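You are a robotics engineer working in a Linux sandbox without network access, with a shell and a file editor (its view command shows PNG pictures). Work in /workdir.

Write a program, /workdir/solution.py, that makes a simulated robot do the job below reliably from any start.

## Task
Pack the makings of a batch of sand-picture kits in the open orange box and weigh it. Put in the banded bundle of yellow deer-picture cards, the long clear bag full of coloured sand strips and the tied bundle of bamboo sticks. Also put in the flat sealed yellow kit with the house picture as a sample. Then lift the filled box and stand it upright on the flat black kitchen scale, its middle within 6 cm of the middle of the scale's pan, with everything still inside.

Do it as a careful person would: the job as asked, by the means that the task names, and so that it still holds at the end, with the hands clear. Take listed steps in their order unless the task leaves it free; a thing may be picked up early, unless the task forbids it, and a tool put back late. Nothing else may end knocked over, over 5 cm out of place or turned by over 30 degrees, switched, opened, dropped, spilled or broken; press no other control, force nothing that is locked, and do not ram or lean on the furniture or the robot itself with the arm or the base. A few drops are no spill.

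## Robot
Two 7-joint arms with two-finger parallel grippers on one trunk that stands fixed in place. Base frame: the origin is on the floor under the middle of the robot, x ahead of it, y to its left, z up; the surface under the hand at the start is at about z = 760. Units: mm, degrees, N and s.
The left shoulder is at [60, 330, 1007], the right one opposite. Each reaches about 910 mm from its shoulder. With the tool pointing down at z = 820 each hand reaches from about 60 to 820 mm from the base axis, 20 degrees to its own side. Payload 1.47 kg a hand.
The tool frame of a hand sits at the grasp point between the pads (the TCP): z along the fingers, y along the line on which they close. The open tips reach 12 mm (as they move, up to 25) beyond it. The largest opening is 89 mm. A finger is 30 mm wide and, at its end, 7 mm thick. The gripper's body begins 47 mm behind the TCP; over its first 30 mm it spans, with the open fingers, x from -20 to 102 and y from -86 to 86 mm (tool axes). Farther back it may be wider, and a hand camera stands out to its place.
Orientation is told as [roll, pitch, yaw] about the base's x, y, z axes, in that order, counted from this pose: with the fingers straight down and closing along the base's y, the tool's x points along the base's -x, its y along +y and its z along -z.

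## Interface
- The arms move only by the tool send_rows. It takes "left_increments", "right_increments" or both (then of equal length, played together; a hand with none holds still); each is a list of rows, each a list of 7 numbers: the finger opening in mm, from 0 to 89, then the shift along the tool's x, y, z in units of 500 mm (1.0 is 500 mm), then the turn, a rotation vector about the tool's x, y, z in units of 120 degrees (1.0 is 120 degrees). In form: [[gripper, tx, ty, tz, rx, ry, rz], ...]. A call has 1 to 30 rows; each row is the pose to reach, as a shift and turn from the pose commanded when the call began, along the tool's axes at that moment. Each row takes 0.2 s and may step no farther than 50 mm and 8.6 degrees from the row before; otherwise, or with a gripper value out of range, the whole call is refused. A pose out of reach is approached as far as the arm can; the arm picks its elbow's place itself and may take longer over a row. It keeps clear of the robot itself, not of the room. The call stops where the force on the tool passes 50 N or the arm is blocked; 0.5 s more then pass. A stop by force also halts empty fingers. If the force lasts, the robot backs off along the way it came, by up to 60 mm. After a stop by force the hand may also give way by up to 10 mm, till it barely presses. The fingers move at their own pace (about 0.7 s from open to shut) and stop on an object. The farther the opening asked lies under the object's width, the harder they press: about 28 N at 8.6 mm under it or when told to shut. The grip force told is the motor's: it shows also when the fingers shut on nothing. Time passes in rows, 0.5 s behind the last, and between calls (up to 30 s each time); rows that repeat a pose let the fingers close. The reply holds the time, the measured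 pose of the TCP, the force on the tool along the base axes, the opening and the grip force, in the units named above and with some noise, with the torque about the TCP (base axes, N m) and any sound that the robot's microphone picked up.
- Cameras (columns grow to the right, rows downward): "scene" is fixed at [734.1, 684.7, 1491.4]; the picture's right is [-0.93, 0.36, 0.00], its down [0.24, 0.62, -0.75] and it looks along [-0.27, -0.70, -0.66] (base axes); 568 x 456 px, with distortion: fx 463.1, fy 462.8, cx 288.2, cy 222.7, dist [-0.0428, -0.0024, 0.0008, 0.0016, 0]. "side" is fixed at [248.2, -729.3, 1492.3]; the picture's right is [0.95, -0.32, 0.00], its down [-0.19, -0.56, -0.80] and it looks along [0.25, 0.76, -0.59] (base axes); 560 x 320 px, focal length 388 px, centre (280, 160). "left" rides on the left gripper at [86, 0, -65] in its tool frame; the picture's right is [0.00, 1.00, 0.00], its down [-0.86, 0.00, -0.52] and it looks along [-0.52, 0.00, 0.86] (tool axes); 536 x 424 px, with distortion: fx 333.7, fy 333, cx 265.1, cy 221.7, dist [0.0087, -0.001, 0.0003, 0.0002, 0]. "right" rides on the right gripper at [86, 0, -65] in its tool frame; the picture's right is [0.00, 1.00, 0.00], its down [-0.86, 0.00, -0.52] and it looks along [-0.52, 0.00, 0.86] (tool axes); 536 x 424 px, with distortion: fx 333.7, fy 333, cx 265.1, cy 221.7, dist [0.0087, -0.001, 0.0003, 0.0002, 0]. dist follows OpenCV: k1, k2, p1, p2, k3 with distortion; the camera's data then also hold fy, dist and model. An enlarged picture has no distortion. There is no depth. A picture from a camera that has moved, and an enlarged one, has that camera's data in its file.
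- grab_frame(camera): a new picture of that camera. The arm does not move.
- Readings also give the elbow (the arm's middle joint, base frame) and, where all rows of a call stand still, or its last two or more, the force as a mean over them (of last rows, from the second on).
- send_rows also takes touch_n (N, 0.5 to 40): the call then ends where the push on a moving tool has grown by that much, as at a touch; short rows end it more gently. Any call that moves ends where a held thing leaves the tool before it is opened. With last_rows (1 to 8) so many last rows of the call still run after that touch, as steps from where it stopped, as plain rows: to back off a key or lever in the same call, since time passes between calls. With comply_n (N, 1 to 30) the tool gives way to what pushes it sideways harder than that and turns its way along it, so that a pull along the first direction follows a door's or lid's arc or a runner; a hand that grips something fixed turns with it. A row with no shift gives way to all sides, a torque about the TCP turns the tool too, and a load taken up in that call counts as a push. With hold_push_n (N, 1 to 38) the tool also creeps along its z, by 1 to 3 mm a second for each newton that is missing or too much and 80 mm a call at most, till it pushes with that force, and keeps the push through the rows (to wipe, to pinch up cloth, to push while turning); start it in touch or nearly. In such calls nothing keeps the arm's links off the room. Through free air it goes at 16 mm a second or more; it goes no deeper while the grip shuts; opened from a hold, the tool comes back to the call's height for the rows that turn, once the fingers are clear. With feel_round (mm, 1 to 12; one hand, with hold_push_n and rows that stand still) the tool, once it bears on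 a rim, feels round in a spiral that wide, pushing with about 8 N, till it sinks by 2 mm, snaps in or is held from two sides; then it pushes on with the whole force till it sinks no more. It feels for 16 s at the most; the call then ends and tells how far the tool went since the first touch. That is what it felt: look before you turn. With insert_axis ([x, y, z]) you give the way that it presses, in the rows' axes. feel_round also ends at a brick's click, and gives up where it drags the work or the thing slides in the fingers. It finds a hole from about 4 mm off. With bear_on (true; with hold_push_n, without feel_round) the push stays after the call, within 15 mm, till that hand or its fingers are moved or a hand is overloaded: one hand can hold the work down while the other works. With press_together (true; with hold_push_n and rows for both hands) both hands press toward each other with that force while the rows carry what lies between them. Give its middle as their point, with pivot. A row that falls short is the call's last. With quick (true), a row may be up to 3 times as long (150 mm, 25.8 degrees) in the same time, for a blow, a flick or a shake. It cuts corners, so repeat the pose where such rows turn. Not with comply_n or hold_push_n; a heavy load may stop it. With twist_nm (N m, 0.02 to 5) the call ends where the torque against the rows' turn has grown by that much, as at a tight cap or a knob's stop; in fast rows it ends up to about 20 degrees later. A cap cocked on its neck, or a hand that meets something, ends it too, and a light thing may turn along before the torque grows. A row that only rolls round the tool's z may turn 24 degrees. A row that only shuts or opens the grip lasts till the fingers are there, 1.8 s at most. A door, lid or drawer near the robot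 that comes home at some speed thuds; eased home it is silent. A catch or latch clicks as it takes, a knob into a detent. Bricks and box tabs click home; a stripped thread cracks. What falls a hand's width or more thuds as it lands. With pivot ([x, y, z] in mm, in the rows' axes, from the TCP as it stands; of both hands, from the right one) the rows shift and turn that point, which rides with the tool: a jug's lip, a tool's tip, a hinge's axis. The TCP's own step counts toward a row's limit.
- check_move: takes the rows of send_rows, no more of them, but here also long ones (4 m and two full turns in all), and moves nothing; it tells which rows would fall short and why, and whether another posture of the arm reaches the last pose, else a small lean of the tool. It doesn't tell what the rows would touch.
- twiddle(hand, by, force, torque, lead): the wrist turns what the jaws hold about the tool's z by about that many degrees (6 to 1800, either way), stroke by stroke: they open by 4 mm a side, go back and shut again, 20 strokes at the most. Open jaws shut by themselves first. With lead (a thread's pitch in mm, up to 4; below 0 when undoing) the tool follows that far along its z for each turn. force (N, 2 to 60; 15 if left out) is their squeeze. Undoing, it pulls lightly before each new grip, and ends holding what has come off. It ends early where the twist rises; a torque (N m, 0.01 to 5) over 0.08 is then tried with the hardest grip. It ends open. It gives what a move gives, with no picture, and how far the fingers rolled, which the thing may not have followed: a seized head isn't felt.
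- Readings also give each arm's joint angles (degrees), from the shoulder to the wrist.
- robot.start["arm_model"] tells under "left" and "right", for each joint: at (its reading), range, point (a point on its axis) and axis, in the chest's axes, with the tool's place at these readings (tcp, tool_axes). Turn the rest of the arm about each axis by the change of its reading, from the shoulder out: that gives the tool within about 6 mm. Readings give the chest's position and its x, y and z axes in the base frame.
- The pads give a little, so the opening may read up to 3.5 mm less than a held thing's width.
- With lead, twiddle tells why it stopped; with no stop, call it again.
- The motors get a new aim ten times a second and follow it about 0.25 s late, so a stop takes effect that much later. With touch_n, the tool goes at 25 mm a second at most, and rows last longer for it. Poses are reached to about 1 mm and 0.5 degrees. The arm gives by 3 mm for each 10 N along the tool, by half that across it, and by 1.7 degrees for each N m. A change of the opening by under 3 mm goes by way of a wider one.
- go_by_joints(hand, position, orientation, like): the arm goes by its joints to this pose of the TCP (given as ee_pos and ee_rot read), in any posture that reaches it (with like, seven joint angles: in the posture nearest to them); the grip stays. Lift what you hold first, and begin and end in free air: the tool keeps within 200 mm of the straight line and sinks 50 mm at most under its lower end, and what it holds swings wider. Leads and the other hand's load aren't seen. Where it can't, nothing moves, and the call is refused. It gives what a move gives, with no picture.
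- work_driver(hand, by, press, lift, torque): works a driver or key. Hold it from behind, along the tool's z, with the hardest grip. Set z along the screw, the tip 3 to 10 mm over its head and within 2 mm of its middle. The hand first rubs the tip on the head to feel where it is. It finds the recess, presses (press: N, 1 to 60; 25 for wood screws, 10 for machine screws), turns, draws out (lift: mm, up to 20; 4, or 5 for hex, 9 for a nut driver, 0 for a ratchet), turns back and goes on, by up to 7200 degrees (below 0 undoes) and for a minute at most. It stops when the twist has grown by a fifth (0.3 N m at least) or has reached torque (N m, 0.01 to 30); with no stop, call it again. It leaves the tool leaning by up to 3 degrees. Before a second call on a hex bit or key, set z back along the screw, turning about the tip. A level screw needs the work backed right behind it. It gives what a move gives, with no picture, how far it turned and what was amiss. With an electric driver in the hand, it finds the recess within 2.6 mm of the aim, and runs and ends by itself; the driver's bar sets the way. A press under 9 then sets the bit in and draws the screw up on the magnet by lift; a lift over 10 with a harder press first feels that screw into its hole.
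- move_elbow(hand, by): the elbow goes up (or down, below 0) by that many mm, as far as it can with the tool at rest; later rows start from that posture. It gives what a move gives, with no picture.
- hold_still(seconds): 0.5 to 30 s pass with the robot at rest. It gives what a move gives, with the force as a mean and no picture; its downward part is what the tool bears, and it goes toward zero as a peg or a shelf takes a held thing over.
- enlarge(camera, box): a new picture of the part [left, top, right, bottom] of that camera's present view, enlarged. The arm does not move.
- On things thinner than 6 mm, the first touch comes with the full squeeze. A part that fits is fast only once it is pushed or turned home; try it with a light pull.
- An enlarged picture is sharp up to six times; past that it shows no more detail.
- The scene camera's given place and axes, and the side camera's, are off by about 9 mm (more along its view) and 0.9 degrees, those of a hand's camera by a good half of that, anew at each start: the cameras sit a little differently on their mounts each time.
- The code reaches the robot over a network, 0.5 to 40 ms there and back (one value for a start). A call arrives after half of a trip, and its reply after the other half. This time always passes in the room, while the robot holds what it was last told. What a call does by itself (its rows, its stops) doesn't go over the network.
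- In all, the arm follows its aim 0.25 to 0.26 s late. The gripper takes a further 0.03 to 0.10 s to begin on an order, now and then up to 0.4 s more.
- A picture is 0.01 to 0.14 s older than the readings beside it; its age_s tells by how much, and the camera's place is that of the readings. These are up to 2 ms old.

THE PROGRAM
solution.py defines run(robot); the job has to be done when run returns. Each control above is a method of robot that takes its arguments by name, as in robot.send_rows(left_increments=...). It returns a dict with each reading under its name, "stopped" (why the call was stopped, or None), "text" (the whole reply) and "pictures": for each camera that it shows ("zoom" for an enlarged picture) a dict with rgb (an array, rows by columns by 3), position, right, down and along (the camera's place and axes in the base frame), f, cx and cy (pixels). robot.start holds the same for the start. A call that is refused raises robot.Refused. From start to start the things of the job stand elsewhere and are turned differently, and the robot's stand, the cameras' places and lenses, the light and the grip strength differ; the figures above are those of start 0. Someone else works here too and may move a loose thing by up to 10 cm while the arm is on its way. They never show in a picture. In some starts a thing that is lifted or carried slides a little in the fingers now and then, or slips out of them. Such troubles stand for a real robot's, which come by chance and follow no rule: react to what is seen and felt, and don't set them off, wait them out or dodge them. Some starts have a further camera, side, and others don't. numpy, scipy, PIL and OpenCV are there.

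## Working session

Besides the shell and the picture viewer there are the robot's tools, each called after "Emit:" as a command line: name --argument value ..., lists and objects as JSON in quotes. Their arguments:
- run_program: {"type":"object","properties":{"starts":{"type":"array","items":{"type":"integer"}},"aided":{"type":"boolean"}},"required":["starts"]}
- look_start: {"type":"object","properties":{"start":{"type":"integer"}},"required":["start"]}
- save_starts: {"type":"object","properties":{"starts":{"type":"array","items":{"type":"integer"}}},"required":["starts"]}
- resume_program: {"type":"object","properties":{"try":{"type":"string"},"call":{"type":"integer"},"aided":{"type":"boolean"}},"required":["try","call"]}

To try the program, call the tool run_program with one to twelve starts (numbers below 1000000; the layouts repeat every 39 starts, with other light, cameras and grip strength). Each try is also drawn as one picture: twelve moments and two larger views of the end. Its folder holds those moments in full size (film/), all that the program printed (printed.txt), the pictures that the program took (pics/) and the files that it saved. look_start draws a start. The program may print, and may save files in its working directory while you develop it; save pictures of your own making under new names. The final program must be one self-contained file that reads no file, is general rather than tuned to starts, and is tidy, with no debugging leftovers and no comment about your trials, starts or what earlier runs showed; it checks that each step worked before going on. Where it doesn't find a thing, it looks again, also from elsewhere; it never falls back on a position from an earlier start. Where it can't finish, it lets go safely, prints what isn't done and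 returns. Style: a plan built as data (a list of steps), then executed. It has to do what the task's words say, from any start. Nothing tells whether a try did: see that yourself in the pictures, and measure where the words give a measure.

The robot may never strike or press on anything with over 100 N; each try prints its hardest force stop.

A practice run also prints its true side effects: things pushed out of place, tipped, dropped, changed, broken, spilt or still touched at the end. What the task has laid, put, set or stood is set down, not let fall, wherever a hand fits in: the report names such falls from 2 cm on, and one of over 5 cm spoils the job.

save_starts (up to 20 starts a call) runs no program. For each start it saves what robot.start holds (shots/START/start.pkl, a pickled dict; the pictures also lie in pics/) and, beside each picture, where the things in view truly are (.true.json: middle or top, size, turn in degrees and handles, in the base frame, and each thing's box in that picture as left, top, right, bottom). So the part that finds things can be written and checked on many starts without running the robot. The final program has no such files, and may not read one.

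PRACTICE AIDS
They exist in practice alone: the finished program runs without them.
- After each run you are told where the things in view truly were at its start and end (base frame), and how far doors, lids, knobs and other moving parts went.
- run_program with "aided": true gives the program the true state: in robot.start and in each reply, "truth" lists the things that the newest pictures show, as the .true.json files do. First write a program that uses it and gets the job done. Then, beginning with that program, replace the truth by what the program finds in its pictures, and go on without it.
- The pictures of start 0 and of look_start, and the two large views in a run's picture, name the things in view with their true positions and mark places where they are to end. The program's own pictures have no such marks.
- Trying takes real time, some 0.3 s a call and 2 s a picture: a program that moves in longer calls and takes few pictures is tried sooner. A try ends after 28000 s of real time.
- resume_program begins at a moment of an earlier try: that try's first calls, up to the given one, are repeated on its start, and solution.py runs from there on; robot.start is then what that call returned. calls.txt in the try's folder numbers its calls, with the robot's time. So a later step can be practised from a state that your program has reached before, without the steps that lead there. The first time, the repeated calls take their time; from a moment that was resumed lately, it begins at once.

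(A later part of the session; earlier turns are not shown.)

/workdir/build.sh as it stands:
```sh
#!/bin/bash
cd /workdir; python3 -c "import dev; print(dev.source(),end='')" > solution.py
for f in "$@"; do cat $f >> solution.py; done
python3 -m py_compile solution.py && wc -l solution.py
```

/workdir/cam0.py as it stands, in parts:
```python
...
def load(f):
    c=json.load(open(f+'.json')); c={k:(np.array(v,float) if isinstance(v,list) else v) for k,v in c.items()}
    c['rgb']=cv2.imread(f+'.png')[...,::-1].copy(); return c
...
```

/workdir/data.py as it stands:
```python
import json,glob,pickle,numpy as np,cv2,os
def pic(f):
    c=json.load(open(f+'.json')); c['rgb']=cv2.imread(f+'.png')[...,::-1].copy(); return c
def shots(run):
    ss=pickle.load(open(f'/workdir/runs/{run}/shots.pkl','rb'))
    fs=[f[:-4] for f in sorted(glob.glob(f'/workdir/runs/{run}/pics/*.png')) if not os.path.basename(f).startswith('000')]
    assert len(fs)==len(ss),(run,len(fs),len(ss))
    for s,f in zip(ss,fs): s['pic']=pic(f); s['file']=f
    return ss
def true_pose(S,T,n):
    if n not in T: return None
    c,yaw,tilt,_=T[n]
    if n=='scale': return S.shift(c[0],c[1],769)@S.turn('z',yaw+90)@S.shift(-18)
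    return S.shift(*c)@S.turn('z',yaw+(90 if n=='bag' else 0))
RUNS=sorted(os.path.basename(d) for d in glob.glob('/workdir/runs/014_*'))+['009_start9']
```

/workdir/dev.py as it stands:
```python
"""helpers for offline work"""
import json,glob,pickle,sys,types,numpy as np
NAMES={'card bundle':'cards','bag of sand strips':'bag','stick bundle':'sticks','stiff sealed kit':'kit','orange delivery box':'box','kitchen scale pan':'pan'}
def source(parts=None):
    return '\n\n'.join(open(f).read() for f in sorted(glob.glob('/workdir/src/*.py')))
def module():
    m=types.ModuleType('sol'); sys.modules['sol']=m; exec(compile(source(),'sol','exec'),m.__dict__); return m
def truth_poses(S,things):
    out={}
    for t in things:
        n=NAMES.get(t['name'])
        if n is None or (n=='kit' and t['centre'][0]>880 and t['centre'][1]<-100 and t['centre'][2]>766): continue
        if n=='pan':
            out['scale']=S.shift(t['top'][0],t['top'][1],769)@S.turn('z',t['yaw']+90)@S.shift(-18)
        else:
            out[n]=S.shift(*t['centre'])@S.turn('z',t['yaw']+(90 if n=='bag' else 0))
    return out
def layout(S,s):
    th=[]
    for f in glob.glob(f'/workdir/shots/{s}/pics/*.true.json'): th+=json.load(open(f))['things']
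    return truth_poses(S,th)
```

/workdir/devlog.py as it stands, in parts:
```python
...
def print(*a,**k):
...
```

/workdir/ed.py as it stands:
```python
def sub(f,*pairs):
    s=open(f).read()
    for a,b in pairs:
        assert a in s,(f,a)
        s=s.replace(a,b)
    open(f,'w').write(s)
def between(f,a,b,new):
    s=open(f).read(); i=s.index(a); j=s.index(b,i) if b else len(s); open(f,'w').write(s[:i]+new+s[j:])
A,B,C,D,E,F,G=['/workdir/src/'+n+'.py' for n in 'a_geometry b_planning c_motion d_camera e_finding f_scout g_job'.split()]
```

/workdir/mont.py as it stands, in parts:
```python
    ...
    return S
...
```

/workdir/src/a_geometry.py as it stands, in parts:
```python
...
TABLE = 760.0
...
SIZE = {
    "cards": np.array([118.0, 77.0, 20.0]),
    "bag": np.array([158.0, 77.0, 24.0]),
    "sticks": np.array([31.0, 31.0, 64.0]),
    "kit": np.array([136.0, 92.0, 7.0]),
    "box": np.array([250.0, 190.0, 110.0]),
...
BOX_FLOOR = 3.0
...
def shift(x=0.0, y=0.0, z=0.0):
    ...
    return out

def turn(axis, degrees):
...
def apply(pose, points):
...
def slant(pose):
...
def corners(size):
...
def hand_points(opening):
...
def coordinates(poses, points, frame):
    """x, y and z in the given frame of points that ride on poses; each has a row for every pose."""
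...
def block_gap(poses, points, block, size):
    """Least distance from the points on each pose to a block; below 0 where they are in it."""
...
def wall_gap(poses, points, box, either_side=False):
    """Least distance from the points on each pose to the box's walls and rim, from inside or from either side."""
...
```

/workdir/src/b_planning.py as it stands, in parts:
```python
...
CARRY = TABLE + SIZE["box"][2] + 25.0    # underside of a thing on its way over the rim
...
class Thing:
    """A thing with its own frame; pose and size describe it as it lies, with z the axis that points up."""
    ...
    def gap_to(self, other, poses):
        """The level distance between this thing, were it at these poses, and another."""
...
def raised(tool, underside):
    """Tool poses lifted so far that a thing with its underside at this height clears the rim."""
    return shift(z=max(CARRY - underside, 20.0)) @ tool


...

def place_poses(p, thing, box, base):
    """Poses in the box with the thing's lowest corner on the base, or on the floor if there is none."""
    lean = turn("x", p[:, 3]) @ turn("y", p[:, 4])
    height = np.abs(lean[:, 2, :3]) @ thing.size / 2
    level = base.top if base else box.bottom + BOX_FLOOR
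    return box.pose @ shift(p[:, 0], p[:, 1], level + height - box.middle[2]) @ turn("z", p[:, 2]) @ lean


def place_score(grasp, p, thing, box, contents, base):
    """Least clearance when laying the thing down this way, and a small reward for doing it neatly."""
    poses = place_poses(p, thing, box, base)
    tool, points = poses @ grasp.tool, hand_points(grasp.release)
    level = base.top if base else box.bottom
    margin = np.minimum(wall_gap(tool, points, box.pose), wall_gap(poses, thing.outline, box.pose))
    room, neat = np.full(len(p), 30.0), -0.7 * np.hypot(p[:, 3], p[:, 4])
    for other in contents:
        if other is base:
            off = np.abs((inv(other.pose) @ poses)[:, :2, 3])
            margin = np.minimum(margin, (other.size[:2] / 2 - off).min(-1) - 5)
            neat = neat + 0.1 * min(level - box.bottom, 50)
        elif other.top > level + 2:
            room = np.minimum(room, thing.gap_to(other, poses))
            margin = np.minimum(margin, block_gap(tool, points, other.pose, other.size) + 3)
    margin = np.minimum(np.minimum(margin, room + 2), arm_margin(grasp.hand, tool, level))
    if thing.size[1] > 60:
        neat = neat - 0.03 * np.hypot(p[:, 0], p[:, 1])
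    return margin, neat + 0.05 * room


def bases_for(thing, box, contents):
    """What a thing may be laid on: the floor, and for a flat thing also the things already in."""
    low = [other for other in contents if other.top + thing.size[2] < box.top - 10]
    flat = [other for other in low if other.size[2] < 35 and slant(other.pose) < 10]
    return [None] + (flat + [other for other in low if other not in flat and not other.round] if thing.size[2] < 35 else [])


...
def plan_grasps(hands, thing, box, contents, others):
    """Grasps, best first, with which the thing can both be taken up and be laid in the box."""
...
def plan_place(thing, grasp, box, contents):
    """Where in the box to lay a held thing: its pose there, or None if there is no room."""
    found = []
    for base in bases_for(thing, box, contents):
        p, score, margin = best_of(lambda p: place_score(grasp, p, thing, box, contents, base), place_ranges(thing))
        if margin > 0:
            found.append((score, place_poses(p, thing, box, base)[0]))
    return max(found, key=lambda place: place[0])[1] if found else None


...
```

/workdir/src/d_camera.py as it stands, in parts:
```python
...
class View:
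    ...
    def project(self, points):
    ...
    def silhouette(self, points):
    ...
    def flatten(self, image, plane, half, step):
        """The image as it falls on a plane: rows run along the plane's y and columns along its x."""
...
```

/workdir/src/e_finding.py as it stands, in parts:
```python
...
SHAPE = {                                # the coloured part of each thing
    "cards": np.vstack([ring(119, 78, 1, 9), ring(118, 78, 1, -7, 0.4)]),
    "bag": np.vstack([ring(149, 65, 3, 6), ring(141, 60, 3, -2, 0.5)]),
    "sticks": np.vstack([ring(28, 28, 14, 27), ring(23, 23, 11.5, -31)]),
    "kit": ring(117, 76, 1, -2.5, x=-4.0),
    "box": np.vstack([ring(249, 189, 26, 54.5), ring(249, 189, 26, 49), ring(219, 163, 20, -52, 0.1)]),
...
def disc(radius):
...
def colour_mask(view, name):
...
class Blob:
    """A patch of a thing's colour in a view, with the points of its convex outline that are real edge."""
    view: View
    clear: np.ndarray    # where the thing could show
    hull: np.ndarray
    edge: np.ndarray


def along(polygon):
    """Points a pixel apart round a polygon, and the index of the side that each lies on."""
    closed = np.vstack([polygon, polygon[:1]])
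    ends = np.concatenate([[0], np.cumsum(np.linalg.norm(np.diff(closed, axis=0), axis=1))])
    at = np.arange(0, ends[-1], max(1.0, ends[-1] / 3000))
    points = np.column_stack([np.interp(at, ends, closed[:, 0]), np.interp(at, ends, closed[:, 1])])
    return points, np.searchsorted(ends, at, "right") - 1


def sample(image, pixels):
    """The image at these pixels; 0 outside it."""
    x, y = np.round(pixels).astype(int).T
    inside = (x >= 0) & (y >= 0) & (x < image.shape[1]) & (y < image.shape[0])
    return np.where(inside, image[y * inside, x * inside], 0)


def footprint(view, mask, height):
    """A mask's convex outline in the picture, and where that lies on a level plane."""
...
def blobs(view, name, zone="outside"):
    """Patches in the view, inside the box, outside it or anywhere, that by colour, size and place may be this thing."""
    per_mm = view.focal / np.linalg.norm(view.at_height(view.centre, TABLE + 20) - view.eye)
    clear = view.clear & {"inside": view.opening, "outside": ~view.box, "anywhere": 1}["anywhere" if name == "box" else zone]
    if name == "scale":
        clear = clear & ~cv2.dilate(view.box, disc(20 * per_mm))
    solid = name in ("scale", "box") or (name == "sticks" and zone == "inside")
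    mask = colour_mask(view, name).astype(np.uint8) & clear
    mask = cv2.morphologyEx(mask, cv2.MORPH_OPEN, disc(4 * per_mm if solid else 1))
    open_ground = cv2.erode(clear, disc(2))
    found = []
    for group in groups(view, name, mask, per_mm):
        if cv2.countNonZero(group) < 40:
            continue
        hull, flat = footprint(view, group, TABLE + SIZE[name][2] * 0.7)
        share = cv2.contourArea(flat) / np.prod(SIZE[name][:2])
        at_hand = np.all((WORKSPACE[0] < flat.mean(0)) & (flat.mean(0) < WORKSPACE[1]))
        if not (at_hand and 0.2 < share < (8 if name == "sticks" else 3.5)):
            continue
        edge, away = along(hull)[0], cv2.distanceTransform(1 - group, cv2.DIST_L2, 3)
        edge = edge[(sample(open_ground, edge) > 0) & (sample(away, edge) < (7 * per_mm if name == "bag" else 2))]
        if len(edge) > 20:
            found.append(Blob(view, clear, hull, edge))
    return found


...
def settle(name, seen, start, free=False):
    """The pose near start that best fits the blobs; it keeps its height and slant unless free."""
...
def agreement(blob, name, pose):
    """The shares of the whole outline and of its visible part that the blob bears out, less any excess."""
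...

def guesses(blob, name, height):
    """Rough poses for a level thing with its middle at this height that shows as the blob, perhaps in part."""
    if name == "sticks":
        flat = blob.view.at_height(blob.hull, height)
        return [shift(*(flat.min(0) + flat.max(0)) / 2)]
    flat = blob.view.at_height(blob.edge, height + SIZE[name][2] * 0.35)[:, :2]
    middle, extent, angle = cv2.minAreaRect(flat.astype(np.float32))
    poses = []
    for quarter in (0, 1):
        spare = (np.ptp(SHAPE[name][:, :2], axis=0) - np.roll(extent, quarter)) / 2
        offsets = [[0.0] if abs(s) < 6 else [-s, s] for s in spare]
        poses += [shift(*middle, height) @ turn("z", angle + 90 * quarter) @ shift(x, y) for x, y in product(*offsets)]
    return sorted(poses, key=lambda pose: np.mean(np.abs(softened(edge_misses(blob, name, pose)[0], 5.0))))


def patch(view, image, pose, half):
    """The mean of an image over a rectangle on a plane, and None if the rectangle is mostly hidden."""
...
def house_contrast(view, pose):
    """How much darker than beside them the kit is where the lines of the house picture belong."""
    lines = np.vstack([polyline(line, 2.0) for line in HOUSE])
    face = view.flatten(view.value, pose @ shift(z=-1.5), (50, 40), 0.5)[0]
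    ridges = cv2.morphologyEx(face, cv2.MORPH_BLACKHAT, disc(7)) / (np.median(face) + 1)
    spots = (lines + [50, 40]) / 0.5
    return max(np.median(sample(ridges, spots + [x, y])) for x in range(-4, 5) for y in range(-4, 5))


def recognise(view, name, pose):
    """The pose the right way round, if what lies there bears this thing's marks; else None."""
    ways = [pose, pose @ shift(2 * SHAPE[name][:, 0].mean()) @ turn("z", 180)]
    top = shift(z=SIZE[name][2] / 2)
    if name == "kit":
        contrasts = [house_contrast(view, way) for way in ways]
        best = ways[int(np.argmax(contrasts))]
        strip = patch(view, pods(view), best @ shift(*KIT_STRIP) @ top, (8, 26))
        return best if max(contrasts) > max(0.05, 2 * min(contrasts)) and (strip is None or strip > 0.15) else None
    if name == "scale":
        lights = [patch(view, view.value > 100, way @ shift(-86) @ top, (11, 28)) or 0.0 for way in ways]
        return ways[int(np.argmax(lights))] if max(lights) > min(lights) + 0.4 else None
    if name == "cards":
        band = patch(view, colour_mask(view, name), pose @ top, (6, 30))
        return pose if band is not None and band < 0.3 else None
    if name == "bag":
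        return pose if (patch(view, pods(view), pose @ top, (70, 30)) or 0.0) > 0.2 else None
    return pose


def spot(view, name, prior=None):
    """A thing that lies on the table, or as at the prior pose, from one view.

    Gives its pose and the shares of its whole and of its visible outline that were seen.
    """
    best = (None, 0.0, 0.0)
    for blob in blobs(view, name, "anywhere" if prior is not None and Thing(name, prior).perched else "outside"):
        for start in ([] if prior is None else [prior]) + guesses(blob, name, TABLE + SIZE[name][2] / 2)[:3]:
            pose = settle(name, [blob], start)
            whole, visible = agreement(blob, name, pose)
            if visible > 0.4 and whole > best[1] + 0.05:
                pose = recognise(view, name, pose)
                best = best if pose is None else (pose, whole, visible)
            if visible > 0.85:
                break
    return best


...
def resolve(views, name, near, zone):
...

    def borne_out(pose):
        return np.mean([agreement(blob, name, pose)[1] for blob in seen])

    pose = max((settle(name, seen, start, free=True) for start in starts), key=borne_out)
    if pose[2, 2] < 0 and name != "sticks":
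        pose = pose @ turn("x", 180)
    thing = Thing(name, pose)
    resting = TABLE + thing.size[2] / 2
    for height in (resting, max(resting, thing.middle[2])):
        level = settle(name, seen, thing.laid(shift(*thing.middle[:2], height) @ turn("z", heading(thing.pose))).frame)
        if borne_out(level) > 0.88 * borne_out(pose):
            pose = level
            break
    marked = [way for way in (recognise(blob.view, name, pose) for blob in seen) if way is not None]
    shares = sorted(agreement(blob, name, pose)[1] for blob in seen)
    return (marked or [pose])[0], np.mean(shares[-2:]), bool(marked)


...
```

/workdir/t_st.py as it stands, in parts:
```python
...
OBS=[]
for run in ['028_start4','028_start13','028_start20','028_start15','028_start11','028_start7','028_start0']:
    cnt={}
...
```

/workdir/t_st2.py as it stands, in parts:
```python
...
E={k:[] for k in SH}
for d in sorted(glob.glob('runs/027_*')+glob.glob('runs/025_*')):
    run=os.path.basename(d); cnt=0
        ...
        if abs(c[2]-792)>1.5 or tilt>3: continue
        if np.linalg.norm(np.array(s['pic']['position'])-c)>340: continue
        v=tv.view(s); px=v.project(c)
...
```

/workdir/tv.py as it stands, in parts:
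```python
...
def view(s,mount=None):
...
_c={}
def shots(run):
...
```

```bash
cd /workdir && grep -n -B8 -A14 "did not see the box" runs/029_start12/log.txt | grep -v "grab_ [a-z]*$" | cut -c1-220; echo; grep -n "Trying\|DROP\|examine\|find_in\|spot cards\|lower high\|cards\[.*y" runs/029_start5/log.txt | sed 's/ t[0-9.]* [lr] n.*>>/ >>/' | cut -c1-150 | sed -n '4,22p;48,70p'
```

```text
61-  ~ lower high 1.0
62-41 send_ t89.3 r n4 [650.4,115.8,787.4] [-0.1,11.4,-128.7] F[0.2,0.6,0.1] M0.05 w85.6 f0.1 q[-124,-66,141,56,44,58,-32]
63-42 send_ t92.0 r n11 [651.7,115.6,925.6] [-0.1,11.4,-128.7] F[-0.3,1.0,0.4] M0.04 w85.6 f0.0 q[-127,-60,137,43,41,75,-28]
64-43 send_ t96.5 r n20 [329.3,-479.5,1080.1] [0.1,0.0,-60.2] F[0.0,-0.2,0.1] M0.06 w88.9 f0.1 q[-129,60,136,124,-37,103,-104]
65-44 go_by t100.1 r n0 [329.7,-480.5,1079.7] [0.0,0.2,-59.8] F[-0.2,-0.8,0.8] M0.02 w88.9 f0.1 q[-15,-33,-9,128,-5,85,-143]
66-45 send_ t104.4 r n19 [609.4,96.4,1111.1] [0.1,24.4,-158.8] F[0.2,-0.2,0.6] M0.03 w88.9 f0.0 q[20,30,31,63,-27,68,29]
68-  ~ spot box 0.52 0.51 [653.2 118.  815. ]
69:# Trying to put the bundle of deer cards in the box: did not see the box at the expected place
70-47 go_by t108.6 r n0 [330.1,-479.9,1079.8] [-0.1,-0.1,-60.0] F[0.3,0.6,0.1] M0.03 w88.9 f0.1 q[-15,-33,-9,128,-5,84,-143]
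71-48 send_ t113.3 l n21 [601.3,117.7,1186.1] [0.0,24.0,179.9] F[-0.3,0.0,0.3] M0.04 w89.0 f0.0 q[-3,6,31,82,-14,71,29]
73-50 send_ t115.0 l n6 [589.6,128.7,1160.1] [0.1,24.8,159.9] F[-0.1,0.3,0.5] M0.02 w89.0 f0.0 q[-8,-1,28,95,0,60,0]
75-52 send_ t117.4 l n9 [503.1,62.1,1132.0] [-24.8,20.5,117.5] F[-0.4,-0.2,-1.6] M0.06 w89.0 f0.1 q[-2,-17,33,116,-3,48,-24]
77-54 send_ t121.2 l n16 [567.9,239.6,1132.1] [25.6,21.0,-158.7] F[-0.1,-0.8,-1.2] M0.04 w89.0 f0.1 q[-14,-15,17,116,25,51,8]
79-  ~ examine box [639. 110. 815.] -> box[653.4, 118.4, 815.0] h2 s0 0.97 True
80-  ~ record box[653.4, 118.4, 815.0] h2 s0
81-56 send_ t123.3 l n6 [604.4,103.6,1111.6] [-0.3,24.2,-164.0] F[0.8,-0.5,-0.3] M0.01 w89.0 f0.0 q[-6,10,39,89,-26,67,54]
83-  ~ spot box 0.95 0.94 [653.6 118.3 815. ]

56:38 send_ >> cards[687,-98,904]y-163t0
57:39 send_ >> cards[687,-99,880]y-162t0
58:# DROP cards
59:# Trying to put the bundle of deer cards in the box: the cards slipped out of the fingers
71:  ~ examine cards [ 706. -122.  790.] -> cards[686.4, -92.3, 875.8] h18 s0 0.83 True
72:  ~ find_in_box cards[686.4, -92.3, 875.8] h18 s0 shown {'cards': 0, 'bag': 0, 'sticks': 0, 'kit': 0}
83:  ~ spot cards 0.44 0.43 [686.4 -98.1 875.8]
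84:# Trying to put the bundle of deer cards in the box: did not see the cards at the expected place
95:  ~ examine cards [ 705. -119.  790.] -> cards[686.6, -93.6, 876.7] h18 s0 0.83 True
96:  ~ find_in_box cards[686.6, -93.6, 876.7] h18 s0 shown {'cards': 0, 'bag': 0, 'sticks': 0, 'kit': 0}
106:  ~ spot cards 0.44 0.43 [686.8 -97.7 876.7]
107:# Trying to put the bundle of deer cards in the box: did not see the cards at the expected place
117:  ~ examine cards [ 705. -121.  790.] -> cards[686.4, -94.8, 876.9] h18 s0 0.84 True
118:  ~ find_in_box cards[686.4, -94.8, 876.9] h18 s0 shown {'cards': 0, 'bag': 0, 'sticks': 0, 'kit': 0}
128:  ~ spot cards 0.44 0.43 [687.1 -98.1 876.9]
129:# Trying to put the bundle of deer cards in the box: did not see the cards at the expected place
141:  ~ examine cards [ 706. -121.  790.] -> cards[686.4, -94.4, 876.9] h18 s0 0.82 True
142:  ~ find_in_box cards[686.4, -94.4, 876.9] h18 s0 shown {'cards': 0, 'bag': 0, 'sticks': 0, 'kit': 0}
153:  ~ spot cards 0.44 0.43 [686.7 -98.5 876.9]
337:  ~ lower high 124.0
344:  ~ lower high 21.3
378:# DROP gap sticks -18
381:# DROP sticks
382:# Trying to put the bundle of bamboo sticks in the box: the sticks slipped out of the fingers
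396:  ~ examine sticks [705.  34. 790.] -> sticks[701.6, 33.2, 775.5] h-86 s90 0.87 True
397:  ~ find_in_box sticks[701.6, 33.2, 775.5] h-86 s90 shown {'cards': 3928, 'bag': 3904, 'sticks': 0, 'kit': 4026}
421:# DROP gap kit 182
424:# DROP kit
425:# Trying to put the sealed house kit in the box: the kit slipped out of the fingers
430:  ~ find_in_box None shown {'cards': 3779, 'bag': 3882, 'sticks': 1689, 'kit': 3888}
440:  ~ examine kit [480. 135. 764.] -> kit[477.7, 133.2, 763.5] h-87 s0 0.97 True
472:  ~ lower high -3.3
492:  ~ examine cards [752. -36. 790.] -> cards[750.2, -37.6, 801.1] h0 s11 0.38 False
493:  ~ find_in_box cards[750.2, -37.6, 801.1] h0 s11 shown {'cards': 4219, 'bag': 3739, 'sticks': 1833, 'kit': 4323}
513:322 send_ >> cards[777,-52,775]y-91t1 box[757,-7,816]y-89t1 bag[759,-20,797]y148t1 sticks[712,35,780]y7t88 kit[756,-37,812]y1t1
514:323 send_ >> cards[767,-53,831]y-90t6 box[750,-8,874]y-89t6 bag[751,-21,855]y148t6 sticks[702,33,842]y6t89 kit[750,-38,870]y1t6
515:324 send_ >> cards[708,-52,836]y-90t4 box[691,-7,878]y-89t4 bag[692,-20,859]y148t4 sticks[643,34,845]y7t89 kit[690,-37,875]y1t4
516:325 send_ >> cards[704,-73,837]y-91t4 box[687,-27,880]y-89t4 bag[688,-40,860]y148t4 sticks[639,14,846]y6t88 kit[686,-58,876]y1t4
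517:326 send_ >> cards[693,-63,774]y-86t0 box[673,-20,815]y-90t0 bag[662,-34,796]y163t0 sticks[606,55,778]y173t88 kit[672,-48,812]y18t0
518:# DROP box
519:# Trying to stand the filled box on the scale: the box slipped out of the fingers
529:  ~ examine box [687. -33. 815.] -> box[674.2, -19.4, 815.0] h90 s0 0.98 True
```

```bash
cd /workdir && python3 tv.py box 029_start12:46,57 029_start20:$(grep -B3 "did not see the box" runs/029_start20/log.txt | grep grab | cut -d' ' -f1 | head -1) && cp v/a.png v/b.png && python3 tv.py cards 029_start5:$(grep -B3 "did not see the cards" runs/029_start5/log.txt | grep grab | cut -d' ' -f1 | head -1) 029_start27:$(grep -B3 "did not see the cards" runs/029_start27/log.txt | grep grab | cut -d' ' -f1 | head -1) 029_start4:$(grep -B3 "did not see the kit" runs/029_start4/log.txt | grep grab | cut -d' ' -f1 | head -1) && python3 -c "
import cv2,numpy as np
cv2.imwrite('v/a.png',np.vstack([cv2.imread('v/b.png'),cv2.imread('v/a.png')]))"
```

```text
029_start12 46 [653.2 118.  815. ] [0.52 0.51] ([653.0, 119.0, 815.0], 2.0, 0, [760.0, 870.0])
029_start12 57 [653.6 118.3 815. ] [0.95 0.94] ([653.0, 119.0, 815.0], 2.0, 0, [760.0, 870.0])
029_start20 179 [518.7  -0.6 815. ] [0.59 0.59] ([519.0, 0.0, 815.0], 173.0, 0, [760.0, 870.0])
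029_start5 55 [686.4 -98.1 875.8] [0.44 0.43] ([687.0, -99.0, 880.0], -162.0, 0, [870.0, 890.0])
029_start27 61 None [0. 0.] ([600.0, -4.0, 770.0], -103.0, 180, [760.0, 780.0])
029_start4 155 None [0. 0.] ([701.0, -34.0, 774.0], 21.0, 180, [764.0, 784.0])
```

View /workdir/v/a.png

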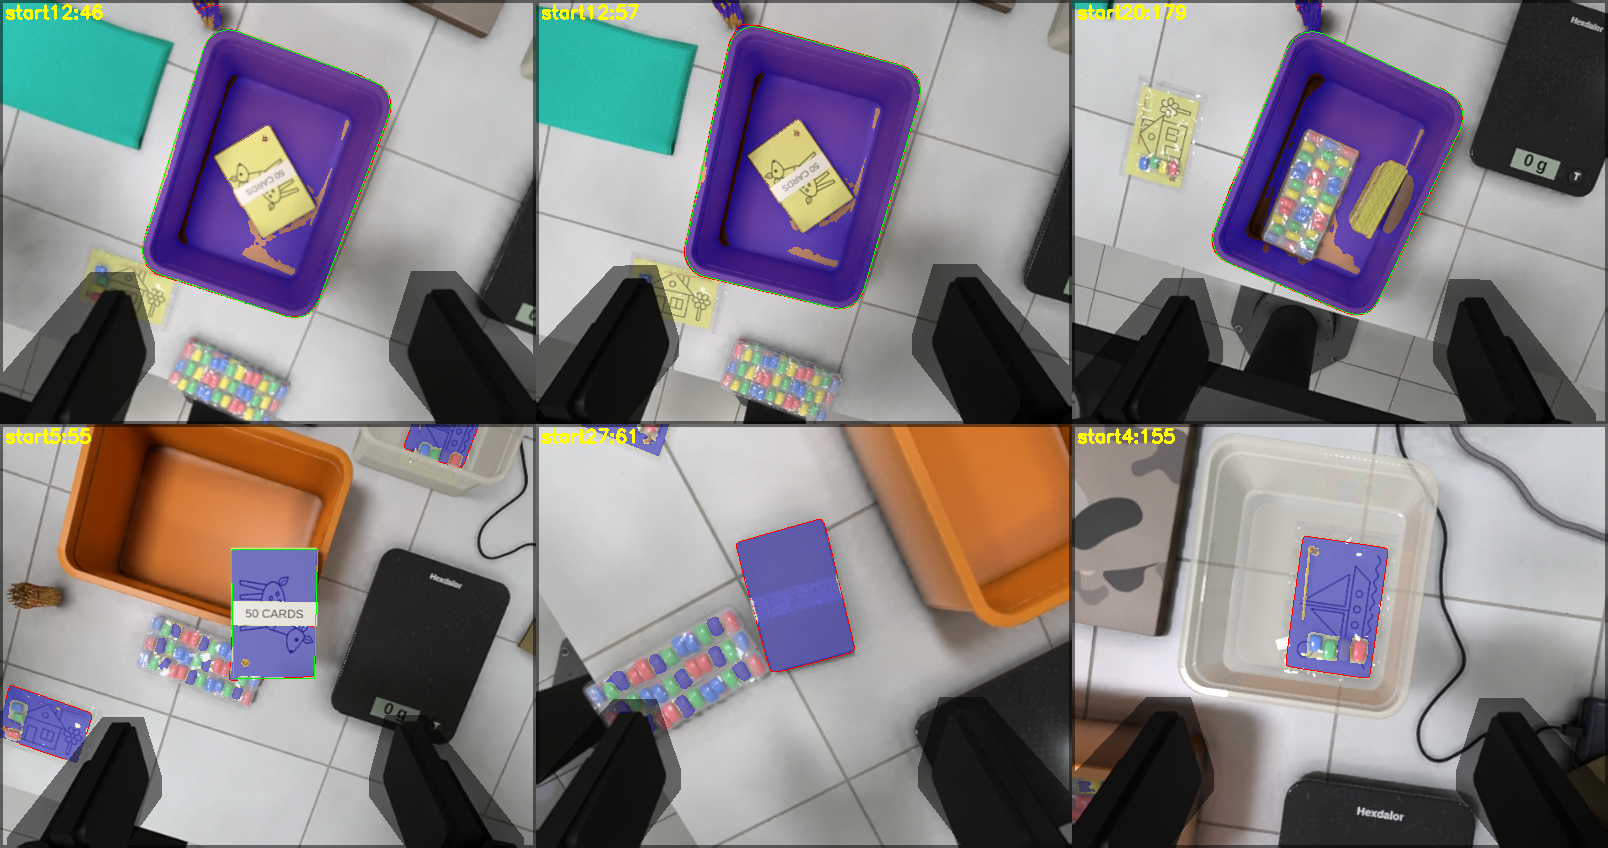

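```bash
cd /workdir && cat > t_k.py <<'E'
import tv,data,numpy as np,glob,os,sys,pickle
S=tv.S; out=[]
runs=['029_start4','029_start11','028_start1','028_start17','029_start27','028_start13','029_start20']+[os.path.basename(d) for d in sorted(glob.glob('runs/027_*'))]
for run in runs[int(sys.argv[1])::2]:
    ss=tv.shots(run); 
    for s in ss[:110]:
        if s['pic']['position'][2]>1330: continue
        v=tv.view(s)
        for b in S.blobs(v,'kit'):
            P=S.settle('kit',[b],S.guesses(b,'kit',764.5)[0]); w,vis=S.agreement(b,'kit',P)
            if w<0.5: continue
            who='boat' if P[0,3]>850 and P[1,3]<-60 else None
            for n in('kit','cards'):
                t=s['truth'].get(n)
                if t and np.linalg.norm(np.array(t[0][:2])-P[:2,3])<15: who=n+('' if t[2]<90 else '_down')
            if not who: continue
            ways=[P,P@S.shift(2*S.SHAPE['kit'][:,0].mean())@S.turn('z',180)]
            c=sorted(S.house_contrast(v,x) for x in ways)
            top=P@S.shift(-4,0,-2)
            sat=[S.patch(v,v.saturation,top@S.shift(x),(6,30)) for x in(-24,0,24)]
            r=None if None in sat else sat[1]/max(sat[0],sat[2])
            r2=None if None in sat else sat[1]/min(sat[0],sat[2])
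            out.append((who,run,s['n'],np.linalg.norm(v.eye-P[:3,3]),w,c[1],c[0],r,r2))
    tv._c.clear()
pickle.dump(out,open(f'/tmp/k{sys.argv[1]}.pkl','wb'))
E
export OMP_NUM_THREADS=1; (python3 t_k.py 0 & python3 t_k.py 1; wait); python3 - <<'E'
import pickle,numpy as np
np.set_printoptions(suppress=True,precision=3,linewidth=200)
o=pickle.load(open('/tmp/k0.pkl','rb'))+pickle.load(open('/tmp/k1.pkl','rb'))
q=[0,2,10,50,90,98,100]
for who in sorted({x[0] for x in o}):
  for lo,hi in((0,380),(380,520),(520,2000)):
    a=[x for x in o if x[0]==who and lo<x[3]<=hi]
    if a: print(who,lo,len(a),'max',np.percentile([x[5] for x in a],q),'ratio',np.percentile([x[5]/(x[6]+1e-3) for x in a],[2,10,50,90,98]).round(1),'band',np.percentile([x[8] for x in a if x[8] is not None] or [0],[0,2,50,98,100]).round(2))
E
```

```text
boat 0 49 max [0.029 0.034 0.04  0.055 0.069 0.073 0.073] ratio [1.1 1.3 1.5 2.  2.5] band [1.07 1.07 1.09 1.16 1.18]
boat 380 17 max [0.031 0.032 0.036 0.05  0.06  0.063 0.065] ratio [1.3 1.4 1.9 2.2 2.3] band [1.07 1.07 1.08 1.28 1.36]
boat 520 80 max [0.    0.    0.001 0.022 0.064 0.094 0.097] ratio [0.2 0.6 1.6 2.5 3.6] band [0.97 0.97 1.1  4.54 6.16]
kit 0 67 max [0.093 0.121 0.205 0.26  0.408 0.476 0.489] ratio [ 2.3  3.2  4.6  7.  12.6] band [0.98 1.02 1.19 1.6  1.63]
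kit 380 171 max [0.1   0.108 0.132 0.185 0.225 0.254 0.335] ratio [1.9 2.2 2.8 3.7 8.1] band [0.99 1.04 1.13 1.33 1.34]
kit 520 181 max [0.001 0.007 0.018 0.08  0.178 0.21  0.268] ratio [ 1.7  2.1  2.6  4.1 22.7] band [0.93 1.   1.13 1.32 1.35]
```

```bash
cd /workdir && python3 - <<'E'
s=open('t_k.py').read()
s=s.replace("for b in S.blobs(v,'kit'):","for nm,b in [(nm,b) for nm in ('kit','cards') for b in S.blobs(v,nm)]:")
s=s.replace("P=S.settle('kit',[b],S.guesses(b,'kit',764.5)[0]); w,vis=S.agreement(b,'kit',P)","P=S.settle(nm,[b],S.guesses(b,nm,764.5 if nm=='kit' else 770)[0]); w,vis=S.agreement(b,nm,P)")
s=s.replace("top=P@S.shift(-4,0,-2)","top=P@S.shift(0,0,10); face=v.flatten(v.value,P@S.shift(z=-1.5),(50,40),0.5)[0]; rid=cv2.morphologyEx(face,cv2.MORPH_BLACKHAT,S.disc(7))/(np.median(face)+1); r=np.percentile(rid,90)")
s=s.replace("            r=None if None in sat else sat[1]/max(sat[0],sat[2])\n","").replace("out.append((who,","out.append((nm+':'+who,").replace("import tv,","import cv2,tv,")
open('t_k.py','w').write(s)
E
export OMP_NUM_THREADS=1; (python3 t_k.py 0 & python3 t_k.py 1; wait); python3 - <<'E'
import pickle,numpy as np
np.set_printoptions(suppress=True,precision=2,linewidth=200)
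o=pickle.load(open('/tmp/k0.pkl','rb'))+pickle.load(open('/tmp/k1.pkl','rb'))
q=[0,2,10,50,90,98,100]
for who in sorted({x[0] for x in o}):
  for lo,hi in((0,520),(520,2000)):
    a=[x for x in o if x[0]==who and lo<x[3]<=hi]
    if a and who.startswith('kit'): print(who,lo,len(a),'rel',np.percentile([x[5]/(x[7]+1e-4) for x in a],q))
    elif a: print(who,lo,len(a),'band',np.percentile([x[8] for x in a if x[8] is not None] or [0],q))
E
```

```text
cards:boat 0 51 band [1.   1.   1.01 1.05 1.14 5.35 5.39]
cards:boat 520 24 band [1.01 1.01 1.03 1.2  4.83 5.03 5.12]
cards:cards 0 92 band [0.1  0.11 0.14 0.17 0.2  0.24 0.41]
cards:cards 520 37 band [0.11 0.12 0.14 0.17 0.2  0.32 0.36]
cards:cards_down 0 37 band [0.15 0.18 0.22 0.36 0.72 0.86 0.94]
cards:cards_down 520 7 band [0.18 0.19 0.21 0.27 0.37 0.39 0.4 ]
cards:kit 0 75 band [0.98 0.99 1.01 1.09 1.18 1.22 1.27]
cards:kit 520 12 band [0.98 0.99 1.02 1.09 1.18 1.18 1.18]
kit:boat 0 66 rel [0.29 0.3  0.33 0.36 0.45 0.48 0.64]
kit:boat 520 80 rel [0.01 0.02 0.05 0.31 0.56 0.6  0.64]
kit:kit 0 238 rel [0.78 1.06 1.11 1.2  1.4  2.14 2.6 ]
kit:kit 520 181 rel [0.12 0.37 0.62 1.05 1.2  1.25 1.33]
```

```bash
cd /workdir && export OMP_NUM_THREADS=1 && cat > t_reg2.py <<'E'
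import tv,sys,glob,os,numpy as np,pickle,time,data
S=tv.S; out={}; t0=time.time()
runs=[os.path.basename(d) for d in sorted(glob.glob('runs/027_*'))][:8]+['029_start%d'%i for i in(12,20,27,5,4,13)]
for run in runs[int(sys.argv[2])::2]:
    for s in tv.shots(run)[:60]:
        v=tv.view(s)
        for name in S.SIZE:
            t=s['truth'].get(name)
            if t is None: continue
            c=data.true_pose(S,s['truth'],name)[:3,3]; p=v.project(c)
            inview=40<p[0]<500 and 40<p[1]<380
            if not inview and s['n']%3: continue
            r=S.spot(v,name,s['things'].get(name)); out[run,s['n'],name]=(None if r[0] is None else round(float(np.linalg.norm(r[0][:2,3]-c[:2])),1),round(r[1],2),round(r[2],2))
    tv._c.clear()
pickle.dump(out,open(f'/tmp/reg_{sys.argv[1]}_{sys.argv[2]}.pkl','wb')); print(time.time()-t0)
E
(python3 t_reg2.py old 0 & python3 t_reg2.py old 1; wait)
python3 - <<'E'
from ed import *
sub(E,('''    view: View
    clear: np.ndarray    # where the thing could show
    hull: np.ndarray
    edge: np.ndarray
''','''    view: View
    clear: np.ndarray    # where the thing could show
    mask: np.ndarray
    gap: float           # how many pixels from the mask a point of the outline may lie and be real

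    @cached_property
    def hull(self):
        return footprint(self.view, self.mask, TABLE)[0]

    @cached_property
    def edge(self):
        points, away = along(self.hull)[0], cv2.distanceTransform(1 - self.mask, cv2.DIST_L2, 3)
        return points[(sample(cv2.erode(self.clear, disc(2)), points) > 0) & (sample(away, points) < self.gap)]

    def trimmed(self, points):
        """Without a small part that juts out beyond these points, as a neighbour of like colour does."""
        stray = self.mask & ~cv2.dilate(self.view.silhouette(points), disc(6))
        if not 0 < stray.sum() < 0.1 * cv2.contourArea(self.hull.astype(np.float32)):
            return self
        clear = self.clear & ~cv2.dilate(stray, disc(8))
        rest = Blob(self.view, clear, self.mask & clear, self.gap)
        return rest if rest.mask.any() and len(rest.edge) > 20 else self
'''),
('''    open_ground = cv2.erode(clear, disc(2))
''',''),
('''        hull, flat = footprint(view, group, TABLE + SIZE[name][2] * 0.7)
''','''        flat = footprint(view, group, TABLE + SIZE[name][2] * 0.7)[1]
'''),
('''        if not (at_hand and 0.2 < share < (8 if name == "sticks" else 3.5)):
            continue
        edge, away = along(hull)[0], cv2.distanceTransform(1 - group, cv2.DIST_L2, 3)
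        edge = edge[(sample(open_ground, edge) > 0) & (sample(away, edge) < (7 * per_mm if name == "bag" else 2))]
        if len(edge) > 20:
            found.append(Blob(view, clear, hull, edge))
''','''        blob = Blob(view, clear, group, 7 * per_mm if name == "bag" else 2)
        if at_hand and 0.2 < share < (8 if name == "sticks" else 3.5) and len(blob.edge) > 20:
            found.append(blob)
'''),
('''            whole, visible = agreement(blob, name, pose)
            if visible > 0.4''','''            rest = blob.trimmed(apply(pose, SHAPE[name][:, :3]))
            pose = pose if rest is blob else settle(name, [rest], pose)
            whole, visible = agreement(rest, name, pose)
            if visible > 0.4'''),
('''    """How much darker than beside them the kit is where the lines of the house picture belong."""''',
'''    """How dark the kit is where the lines of the house picture belong, against its dark lines in general."""'''),
('''    return max(np.median(sample(ridges, spots + [x, y])) for x in range(-4, 5) for y in range(-4, 5))
''','''    darkest = max(np.median(sample(ridges, spots + [x, y])) for x in range(-4, 5) for y in range(-4, 5))
    return darkest / (np.percentile(ridges, 90) + 0.02)
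'''),
('max(contrasts) > max(0.05, 2 * min(contrasts))','max(contrasts) > max(0.65, 1.8 * min(contrasts))'),
('''        band = patch(view, colour_mask(view, name), pose @ top, (6, 30))
        return pose if band is not None and band < 0.3 else None
''','''        band, *halves = (patch(view, view.saturation, pose @ shift(x) @ top, (6, 30)) for x in (0, -24, 24))
        return pose if band is not None and band < 0.85 * min(filter(None, halves), default=0) else None
'''))
E
(python3 t_reg2.py new 0 & python3 t_reg2.py new 1; wait)
cat > cmp2.py <<'E'
import pickle,numpy as np
o={};n={}
for i in '01': o.update(pickle.load(open(f'/tmp/reg_old_{i}.pkl','rb'))); n.update(pickle.load(open(f'/tmp/reg_new_{i}.pkl','rb')))
ok=lambda v:v[0] is not None and v[2]>0.6 and v[1]>0.4
for name in ('cards','bag','sticks','kit','box','scale'):
    ks=[k for k in o if k[2]==name]
    print(name,len(ks),*[f"| good {sum(ok(d[k]) and d[k][0]<5 for k in ks)} off {sum(ok(d[k]) and 5<=d[k][0]<15 for k in ks)} wrong {sum(ok(d[k]) and d[k][0]>=15 for k in ks)}" for d in(o,n)])
for k in o:
    if (ok(o[k]) and o[k][0]<5 and not(ok(n[k]) and n[k][0]<5)) or (ok(n[k]) and n[k][0]>=5 and not(ok(o[k]) and o[k][0]>=5)): print(*k,*o[k],'|',*n[k])
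E
python3 cmp2.py
```

```text
102.92539644241333
110.82720708847046
73.77704071998596
89.07995581626892
cards 579 | good 128 off 2 wrong 0 | good 133 off 4 wrong 0
bag 596 | good 240 off 4 wrong 0 | good 241 off 4 wrong 0
sticks 501 | good 180 off 24 wrong 0 | good 180 off 24 wrong 0
kit 505 | good 242 off 0 wrong 3 | good 251 off 0 wrong 0
box 549 | good 397 off 34 wrong 0 | good 409 off 35 wrong 1
scale 468 | good 152 off 0 wrong 1 | good 153 off 0 wrong 3
027_start75 23 box None 0.0 0.0 | 36.7 0.56 0.81
029_start27 28 box 4.9 0.79 0.76 | 5.2 0.81 0.78
027_start72 77 scale None 0.0 0.0 | 36.4 0.42 0.83
029_start5 57 scale None 0.0 0.0 | 32.9 0.42 0.71
029_start13 50 cards None 0.0 0.0 | 12.0 0.54 0.68
029_start13 52 cards None 0.0 0.0 | 9.0 0.63 0.69
```

```bash
cd /workdir && export OMP_NUM_THREADS=1 && python3 - <<'E'
from ed import *
sub(E,('''            pose = settle(name, [blob], start)
            rest = blob.trimmed(apply(pose, SHAPE[name][:, :3]))
            pose = pose if rest is blob else settle(name, [rest], pose)
            whole, visible = agreement(rest, name, pose)
''','''            pose, whole, visible = fit(name, blob, start)
'''),
('''def guesses(blob, name, height):''','''def fit(name, blob, start):
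    """The pose near start for a blob, with its shares; a stray part is left out where the rest then fits well."""
    pose = settle(name, [blob], start)
    rest = blob.trimmed(apply(pose, SHAPE[name][:, :3]))
    if rest is not blob:
        better = settle(name, [rest], pose)
        if agreement(rest, name, better)[0] > 0.7:
            blob, pose = rest, better
    return (pose, *agreement(blob, name, pose))


def guesses(blob, name, height):'''))
E
(python3 t_reg2.py new 0 & python3 t_reg2.py new 1; wait); python3 cmp2.py; python3 tv.py box 029_start12:46 029_start20:179; python3 tv.py cards 029_start5:55 029_start27:61;  python3 tv.py kit 029_start4:155 | cut -c1-100
```

```text
71.8170394897461
84.66138911247253
cards 579 | good 128 off 2 wrong 0 | good 133 off 2 wrong 0
bag 596 | good 240 off 4 wrong 0 | good 241 off 4 wrong 0
sticks 501 | good 180 off 24 wrong 0 | good 180 off 24 wrong 0
kit 505 | good 242 off 0 wrong 3 | good 250 off 0 wrong 0
box 549 | good 397 off 34 wrong 0 | good 405 off 35 wrong 0
scale 468 | good 152 off 0 wrong 1 | good 153 off 0 wrong 1
029_start27 28 box 4.9 0.79 0.76 | 5.2 0.81 0.78
029_start12 46 [652.9 117.6 815. ] [0.95 0.95] ([653.0, 119.0, 815.0], 2.0, 0, [760.0, 870.0])
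029_start20 179 [518.5  -0.7 815. ] [0.96 0.97] ([519.0, 0.0, 815.0], 173.0, 0, [760.0, 870.0])
029_start5 55 [686.4 -98.1 875.8] [0.44 0.43] ([687.0, -99.0, 880.0], -162.0, 0, [870.0, 890.0])
029_start27 61 [600.2  -3.  770. ] [0.94 0.92] ([600.0, -4.0, 770.0], -103.0, 180, [760.0, 780.0])
029_start4 155 None [0. 0.] ([515.0, -41.0, 762.0], -60.0, 177, [756.0, 769.0])
```

```bash
cd /workdir && python3 - <<'E'
import pickle
n={}
for i in '01': n.update(pickle.load(open(f'/tmp/reg_new_{i}.pkl','rb')))
print([(k,v) for k,v in n.items() if v[0] is not None and v[0]>=15 and v[2]>0.55 and v[1]>0.35])
from ed import *
sub(E,('''    resting = TABLE + thing.size[2] / 2
    for height in (resting, max(resting, thing.middle[2])):
''','''    on_table, on_rim = TABLE + thing.size[2] / 2 + np.array([0, SIZE["box"][2]])
    for height in (on_rim if thing.bottom > TABLE + 90 else on_table, max(on_table, thing.middle[2])):
'''))
sub(B,('''def place_poses(p, thing, box, base):
    """Poses in the box with the thing's lowest corner on the base, or on the floor if there is none."""
    lean = turn("x", p[:, 3]) @ turn("y", p[:, 4])
    height = np.abs(lean[:, 2, :3]) @ thing.size / 2
    level = base.top if base else box.bottom + BOX_FLOOR
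    return box.pose @ shift(p[:, 0], p[:, 1], level + height - box.middle[2]) @ turn("z", p[:, 2]) @ lean
''','''def place_poses(p, thing, box, base):
    """Poses in the box with the thing resting on the base, or on the floor if there is none, and their undersides."""
    lean = turn("x", p[:, 3]) @ turn("y", p[:, 4])
    height = np.abs(lean[:, 2, :3]) @ thing.size / 2
    level = np.full(len(p), base.top if base else box.bottom + BOX_FLOOR)
    poses = box.pose @ shift(p[:, 0], p[:, 1], level + height - box.middle[2]) @ turn("z", p[:, 2]) @ lean
    if base:
        over_face = list(coordinates(poses, corners(thing.size), base.pose))[2].min(-1) - base.size[2] / 2
        sink = np.maximum(over_face / base.pose[2, 2], 0)
        poses, level = shift(z=-sink) @ poses, level - sink
    return poses, level
'''),
('''    poses = place_poses(p, thing, box, base)
    tool, points = poses @ grasp.tool, hand_points(grasp.release)
    level = base.top if base else box.bottom
    margin = np.minimum(wall_gap(tool, points, box.pose), wall_gap(poses, thing.outline, box.pose))
''','''    poses, level = place_poses(p, thing, box, base)
    tool, points = poses @ grasp.tool, hand_points(grasp.release)
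    margin = np.minimum(wall_gap(tool, points, box.pose), wall_gap(poses, thing.outline, box.pose))
'''),
('''            margin = np.minimum(margin, (other.size[:2] / 2 - off).min(-1) - 5)
            neat = neat + 0.1 * min(level - box.bottom, 50)
        elif other.top > level + 2:
            room = np.minimum(room, thing.gap_to(other, poses))
            margin = np.minimum(margin, block_gap(tool, points, other.pose, other.size) + 3)
''','''            margin = np.min([margin, (other.size[:2] / 2 - off).min(-1) - 5, box.top - 5 - level - thing.size[2]], axis=0)
            neat = neat + 0.1 * np.minimum(level - box.bottom, 50) - 0.3 * slant(other.pose)
        else:
            room = np.minimum(room, np.where(other.top > level + 2, thing.gap_to(other, poses), np.inf))
        if other.top > level.min() + 2:
            margin = np.minimum(margin, block_gap(tool, points, other.pose, other.size) + 3)
'''),
('''def bases_for(thing, box, contents):
    """What a thing may be laid on: the floor, and for a flat thing also the things already in."""
    low = [other for other in contents if other.top + thing.size[2] < box.top - 10]
    flat = [other for other in low if other.size[2] < 35 and slant(other.pose) < 10]
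    return [None] + (flat + [other for other in low if other not in flat and not other.round] if thing.size[2] < 35 else [])
''','''def bases_for(thing, contents):
    """What a thing may be laid on: the floor, and for a flat thing also the things already in, but for round ones."""
    return [None] + [other for other in contents if thing.size[2] < 35 and not (other.round or other.rolls or thing.rolls)]
'''),
('bases_for(thing, box, contents)','bases_for(thing, contents)'),
('place_poses(p, thing, box, base)[0]))','place_poses(p, thing, box, base)[0][0]))'),
('shift(z=max(CARRY - underside, 20.0))','shift(z=np.maximum(CARRY - underside, 20.0))'))
E
sed -n 30,60p t_plan.py
```

```text
[(('029_start5', 50, 'scale'), (35.8, np.float64(0.38), np.float64(0.72))), (('029_start5', 78, 'scale'), (35.6, np.float64(0.38), np.float64(0.74))), (('029_start5', 109, 'scale'), (36.3, np.float64(0.42), np.float64(0.81))), (('029_start5', 124, 'scale'), (35.0, np.float64(0.36), np.float64(0.68)))]
            else:
                d=S.plan_slide(th,oth+[box],60,0.15); h,_=S.plan_fingertip(th,d,box,oth)
                out.append(f'{n}:nudge{d.round()}{h}'); T[n]=th.moved(S.shift(*d))
        else: out.append(n+':FAIL')
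    gs=S.plan_box_grasps(T['box'],[S.way_to_scale(T['box'],T['scale'],w) for w in(0,180)],[T[m] for m in packed])
    if not gs: out.append('NOBOXGRIP')
    else: out.append(f'box:{gs[0][0].hand[0]} turn{S.angle_between(T["box"].pose,gs[0][1][-1]):.0f} s{gs[0][0].score:.0f}')
    return s,T['box'].middle[:2].round(),out,round(time.time()-t0)
for r in Pool(2).imap(one,range(int(sys.argv[1]),int(sys.argv[2])) if PERT else range(39)): print(*r)
```

```bash
cd /workdir && export OMP_NUM_THREADS=1 && sed -i 's/^PERT=/S.Thing.moved=lambda s,m:S.Thing(s.name,m@s.frame)\nPERT=/' t_plan.py && python3 t_plan.py | cut -c1-130 | grep -v "\['box:[lr] turn[0-9]* s[0-9]*'\]"; cat > /tmp/t7.py <<'E'
import dev,numpy as np
S=dev.module()
box=S.Thing('box',S.shift(695,14,815)@S.turn('z',105))
kit=S.Thing('kit',S.shift(458,317,763.5)@S.turn('z',85))
for ax,sg in (('x',1),('x',-1),('y',1),('y',-1)):
    con=[S.Thing('cards',S.shift(691,12,773)@S.turn('z',-125)),S.Thing('bag',S.shift(684.5,54.4,823.4)@S.turn('z',167)@S.turn(ax,sg*34)),S.Thing('sticks',S.shift(679,-43,798)@S.turn('y',90))]
    g=S.plan_grasps(S.HANDS,kit,box,con,[])
    P=g and S.plan_place(kit,g[0],box,con)
    print(ax,sg,con[1].top,len(g),None if not g or P is None else (P[:3,3].round(),S.slant(P).round()))
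E
PYTHONPATH=. python3 /tmp/t7.py
```

```text
1 [790.  40.] ['bag:lean8', 'kit:lean7', 'box:r turn0 s8'] 2
4 [690. -10.] ['bag:lean3', 'box:r turn0 s11'] 3
5 [755.  -5.] ['bag:nudge[-46.  29.]left', 'bag:lean5', 'kit:lean8', 'box:r turn1 s8'] 4
6 [740.  40.] ['bag:lean4', 'box:r turn0 s10'] 3
7 [695.  14.] ['cards:lean3', 'box:r turn15 s11'] 3
8 [741. -36.] ['bag:lean5', 'box:r turn13 s10'] 4
9 [690. -10.] ['bag:lean8', 'box:r turn0 s10'] 3
13 [790.  40.] ['cards:lean10', 'bag:lean4', 'kit:lean10', 'box:r turn0 s-1'] 2
14 [665.  35.] ['bag:lean3', 'box:r turn62 s9'] 3
17 [648. -61.] ['bag:lean3', 'box:r turn3 s11'] 3
18 [738. 127.] ['bag:lean5', 'box:r turn8 s8'] 3
19 [689.  40.] ['bag:lean4', 'box:r turn7 s11'] 3
21 [723.  25.] ['bag:lean5', 'box:r turn6 s11'] 2
24 [757.  96.] ['bag:lean3', 'box:r turn86 s6'] 2
25 [729.  56.] ['bag:lean3', 'box:r turn95 s7'] 2
27 [790.  40.] ['bag:lean5', 'kit:lean11', 'box:r turn0 s3'] 3
28 [740.  40.] ['kit:lean7', 'box:r turn0 s11'] 2
30 [705. -42.] ['bag:lean4', 'box:r turn9 s11'] 3
31 [683. 117.] ['bag:lean6', 'box:r turn4 s11'] 3
32 [790. -10.] ['bag:lean6', 'kit:lean13', 'box:r turn0 s6'] 3
33 [706.   0.] ['bag:lean5', 'box:r turn0 s10'] 3
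34 [685.   2.] ['bag:lean3', 'box:r turn0 s11'] 3
35 [790.  40.] ['bag:lean4', 'kit:lean11', 'box:r turn0 s3'] 3
38 [807. -52.] ['cards:lean8', 'bag:lean9', 'kit:lean17', 'box:r turn6 s5'] 3Traceback (most recent call last):
  File "/tmp/t7.py", line 2, in <module>
    S=dev.module()
  File "/workdir/dev.py", line 7, in module
    m=types.ModuleType('sol'); sys.modules['sol']=m; exec(compile(source(),'sol','exec'),m.__dict__); return m
                                                     ~~~~^^^^^^^^^^^^^^^^^^^^^^^^^^^^^^^^^^^^^^^^^^^
  File "sol", line 11, in <module>
ModuleNotFoundError: No module named 'cv2'
```

```bash
cd /workdir && export OMP_NUM_THREADS=1 && echo $PYTHONPATH; cp /tmp/t7.py t7.py; python3 t7.py; cat dev.py | head -8
```

```text
x 1 854.8773776542843 2 (array([686.,  70., 867.]), np.float64(12.0))
x -1 854.8773776542843 2 (array([697.,   3., 854.]), np.float64(2.0))
y 1 877.5246902448495 2 (array([664.,  38., 865.]), np.float64(10.0))
y -1 877.5246902448495 2 (array([717.,  25., 860.]), np.float64(6.0))
"""helpers for offline work"""
import json,glob,pickle,sys,types,numpy as np
NAMES={'card bundle':'cards','bag of sand strips':'bag','stick bundle':'sticks','stiff sealed kit':'kit','orange delivery box':'box','kitchen scale pan':'pan'}
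def source(parts=None):
    return '\n\n'.join(open(f).read() for f in sorted(glob.glob('/workdir/src/*.py')))
def module():
    m=types.ModuleType('sol'); sys.modules['sol']=m; exec(compile(source(),'sol','exec'),m.__dict__); return m
def truth_poses(S,things):
```

```bash
cd /workdir && ./build.sh devlog.py devlog2.py
```

```text
1869 solution.py
```

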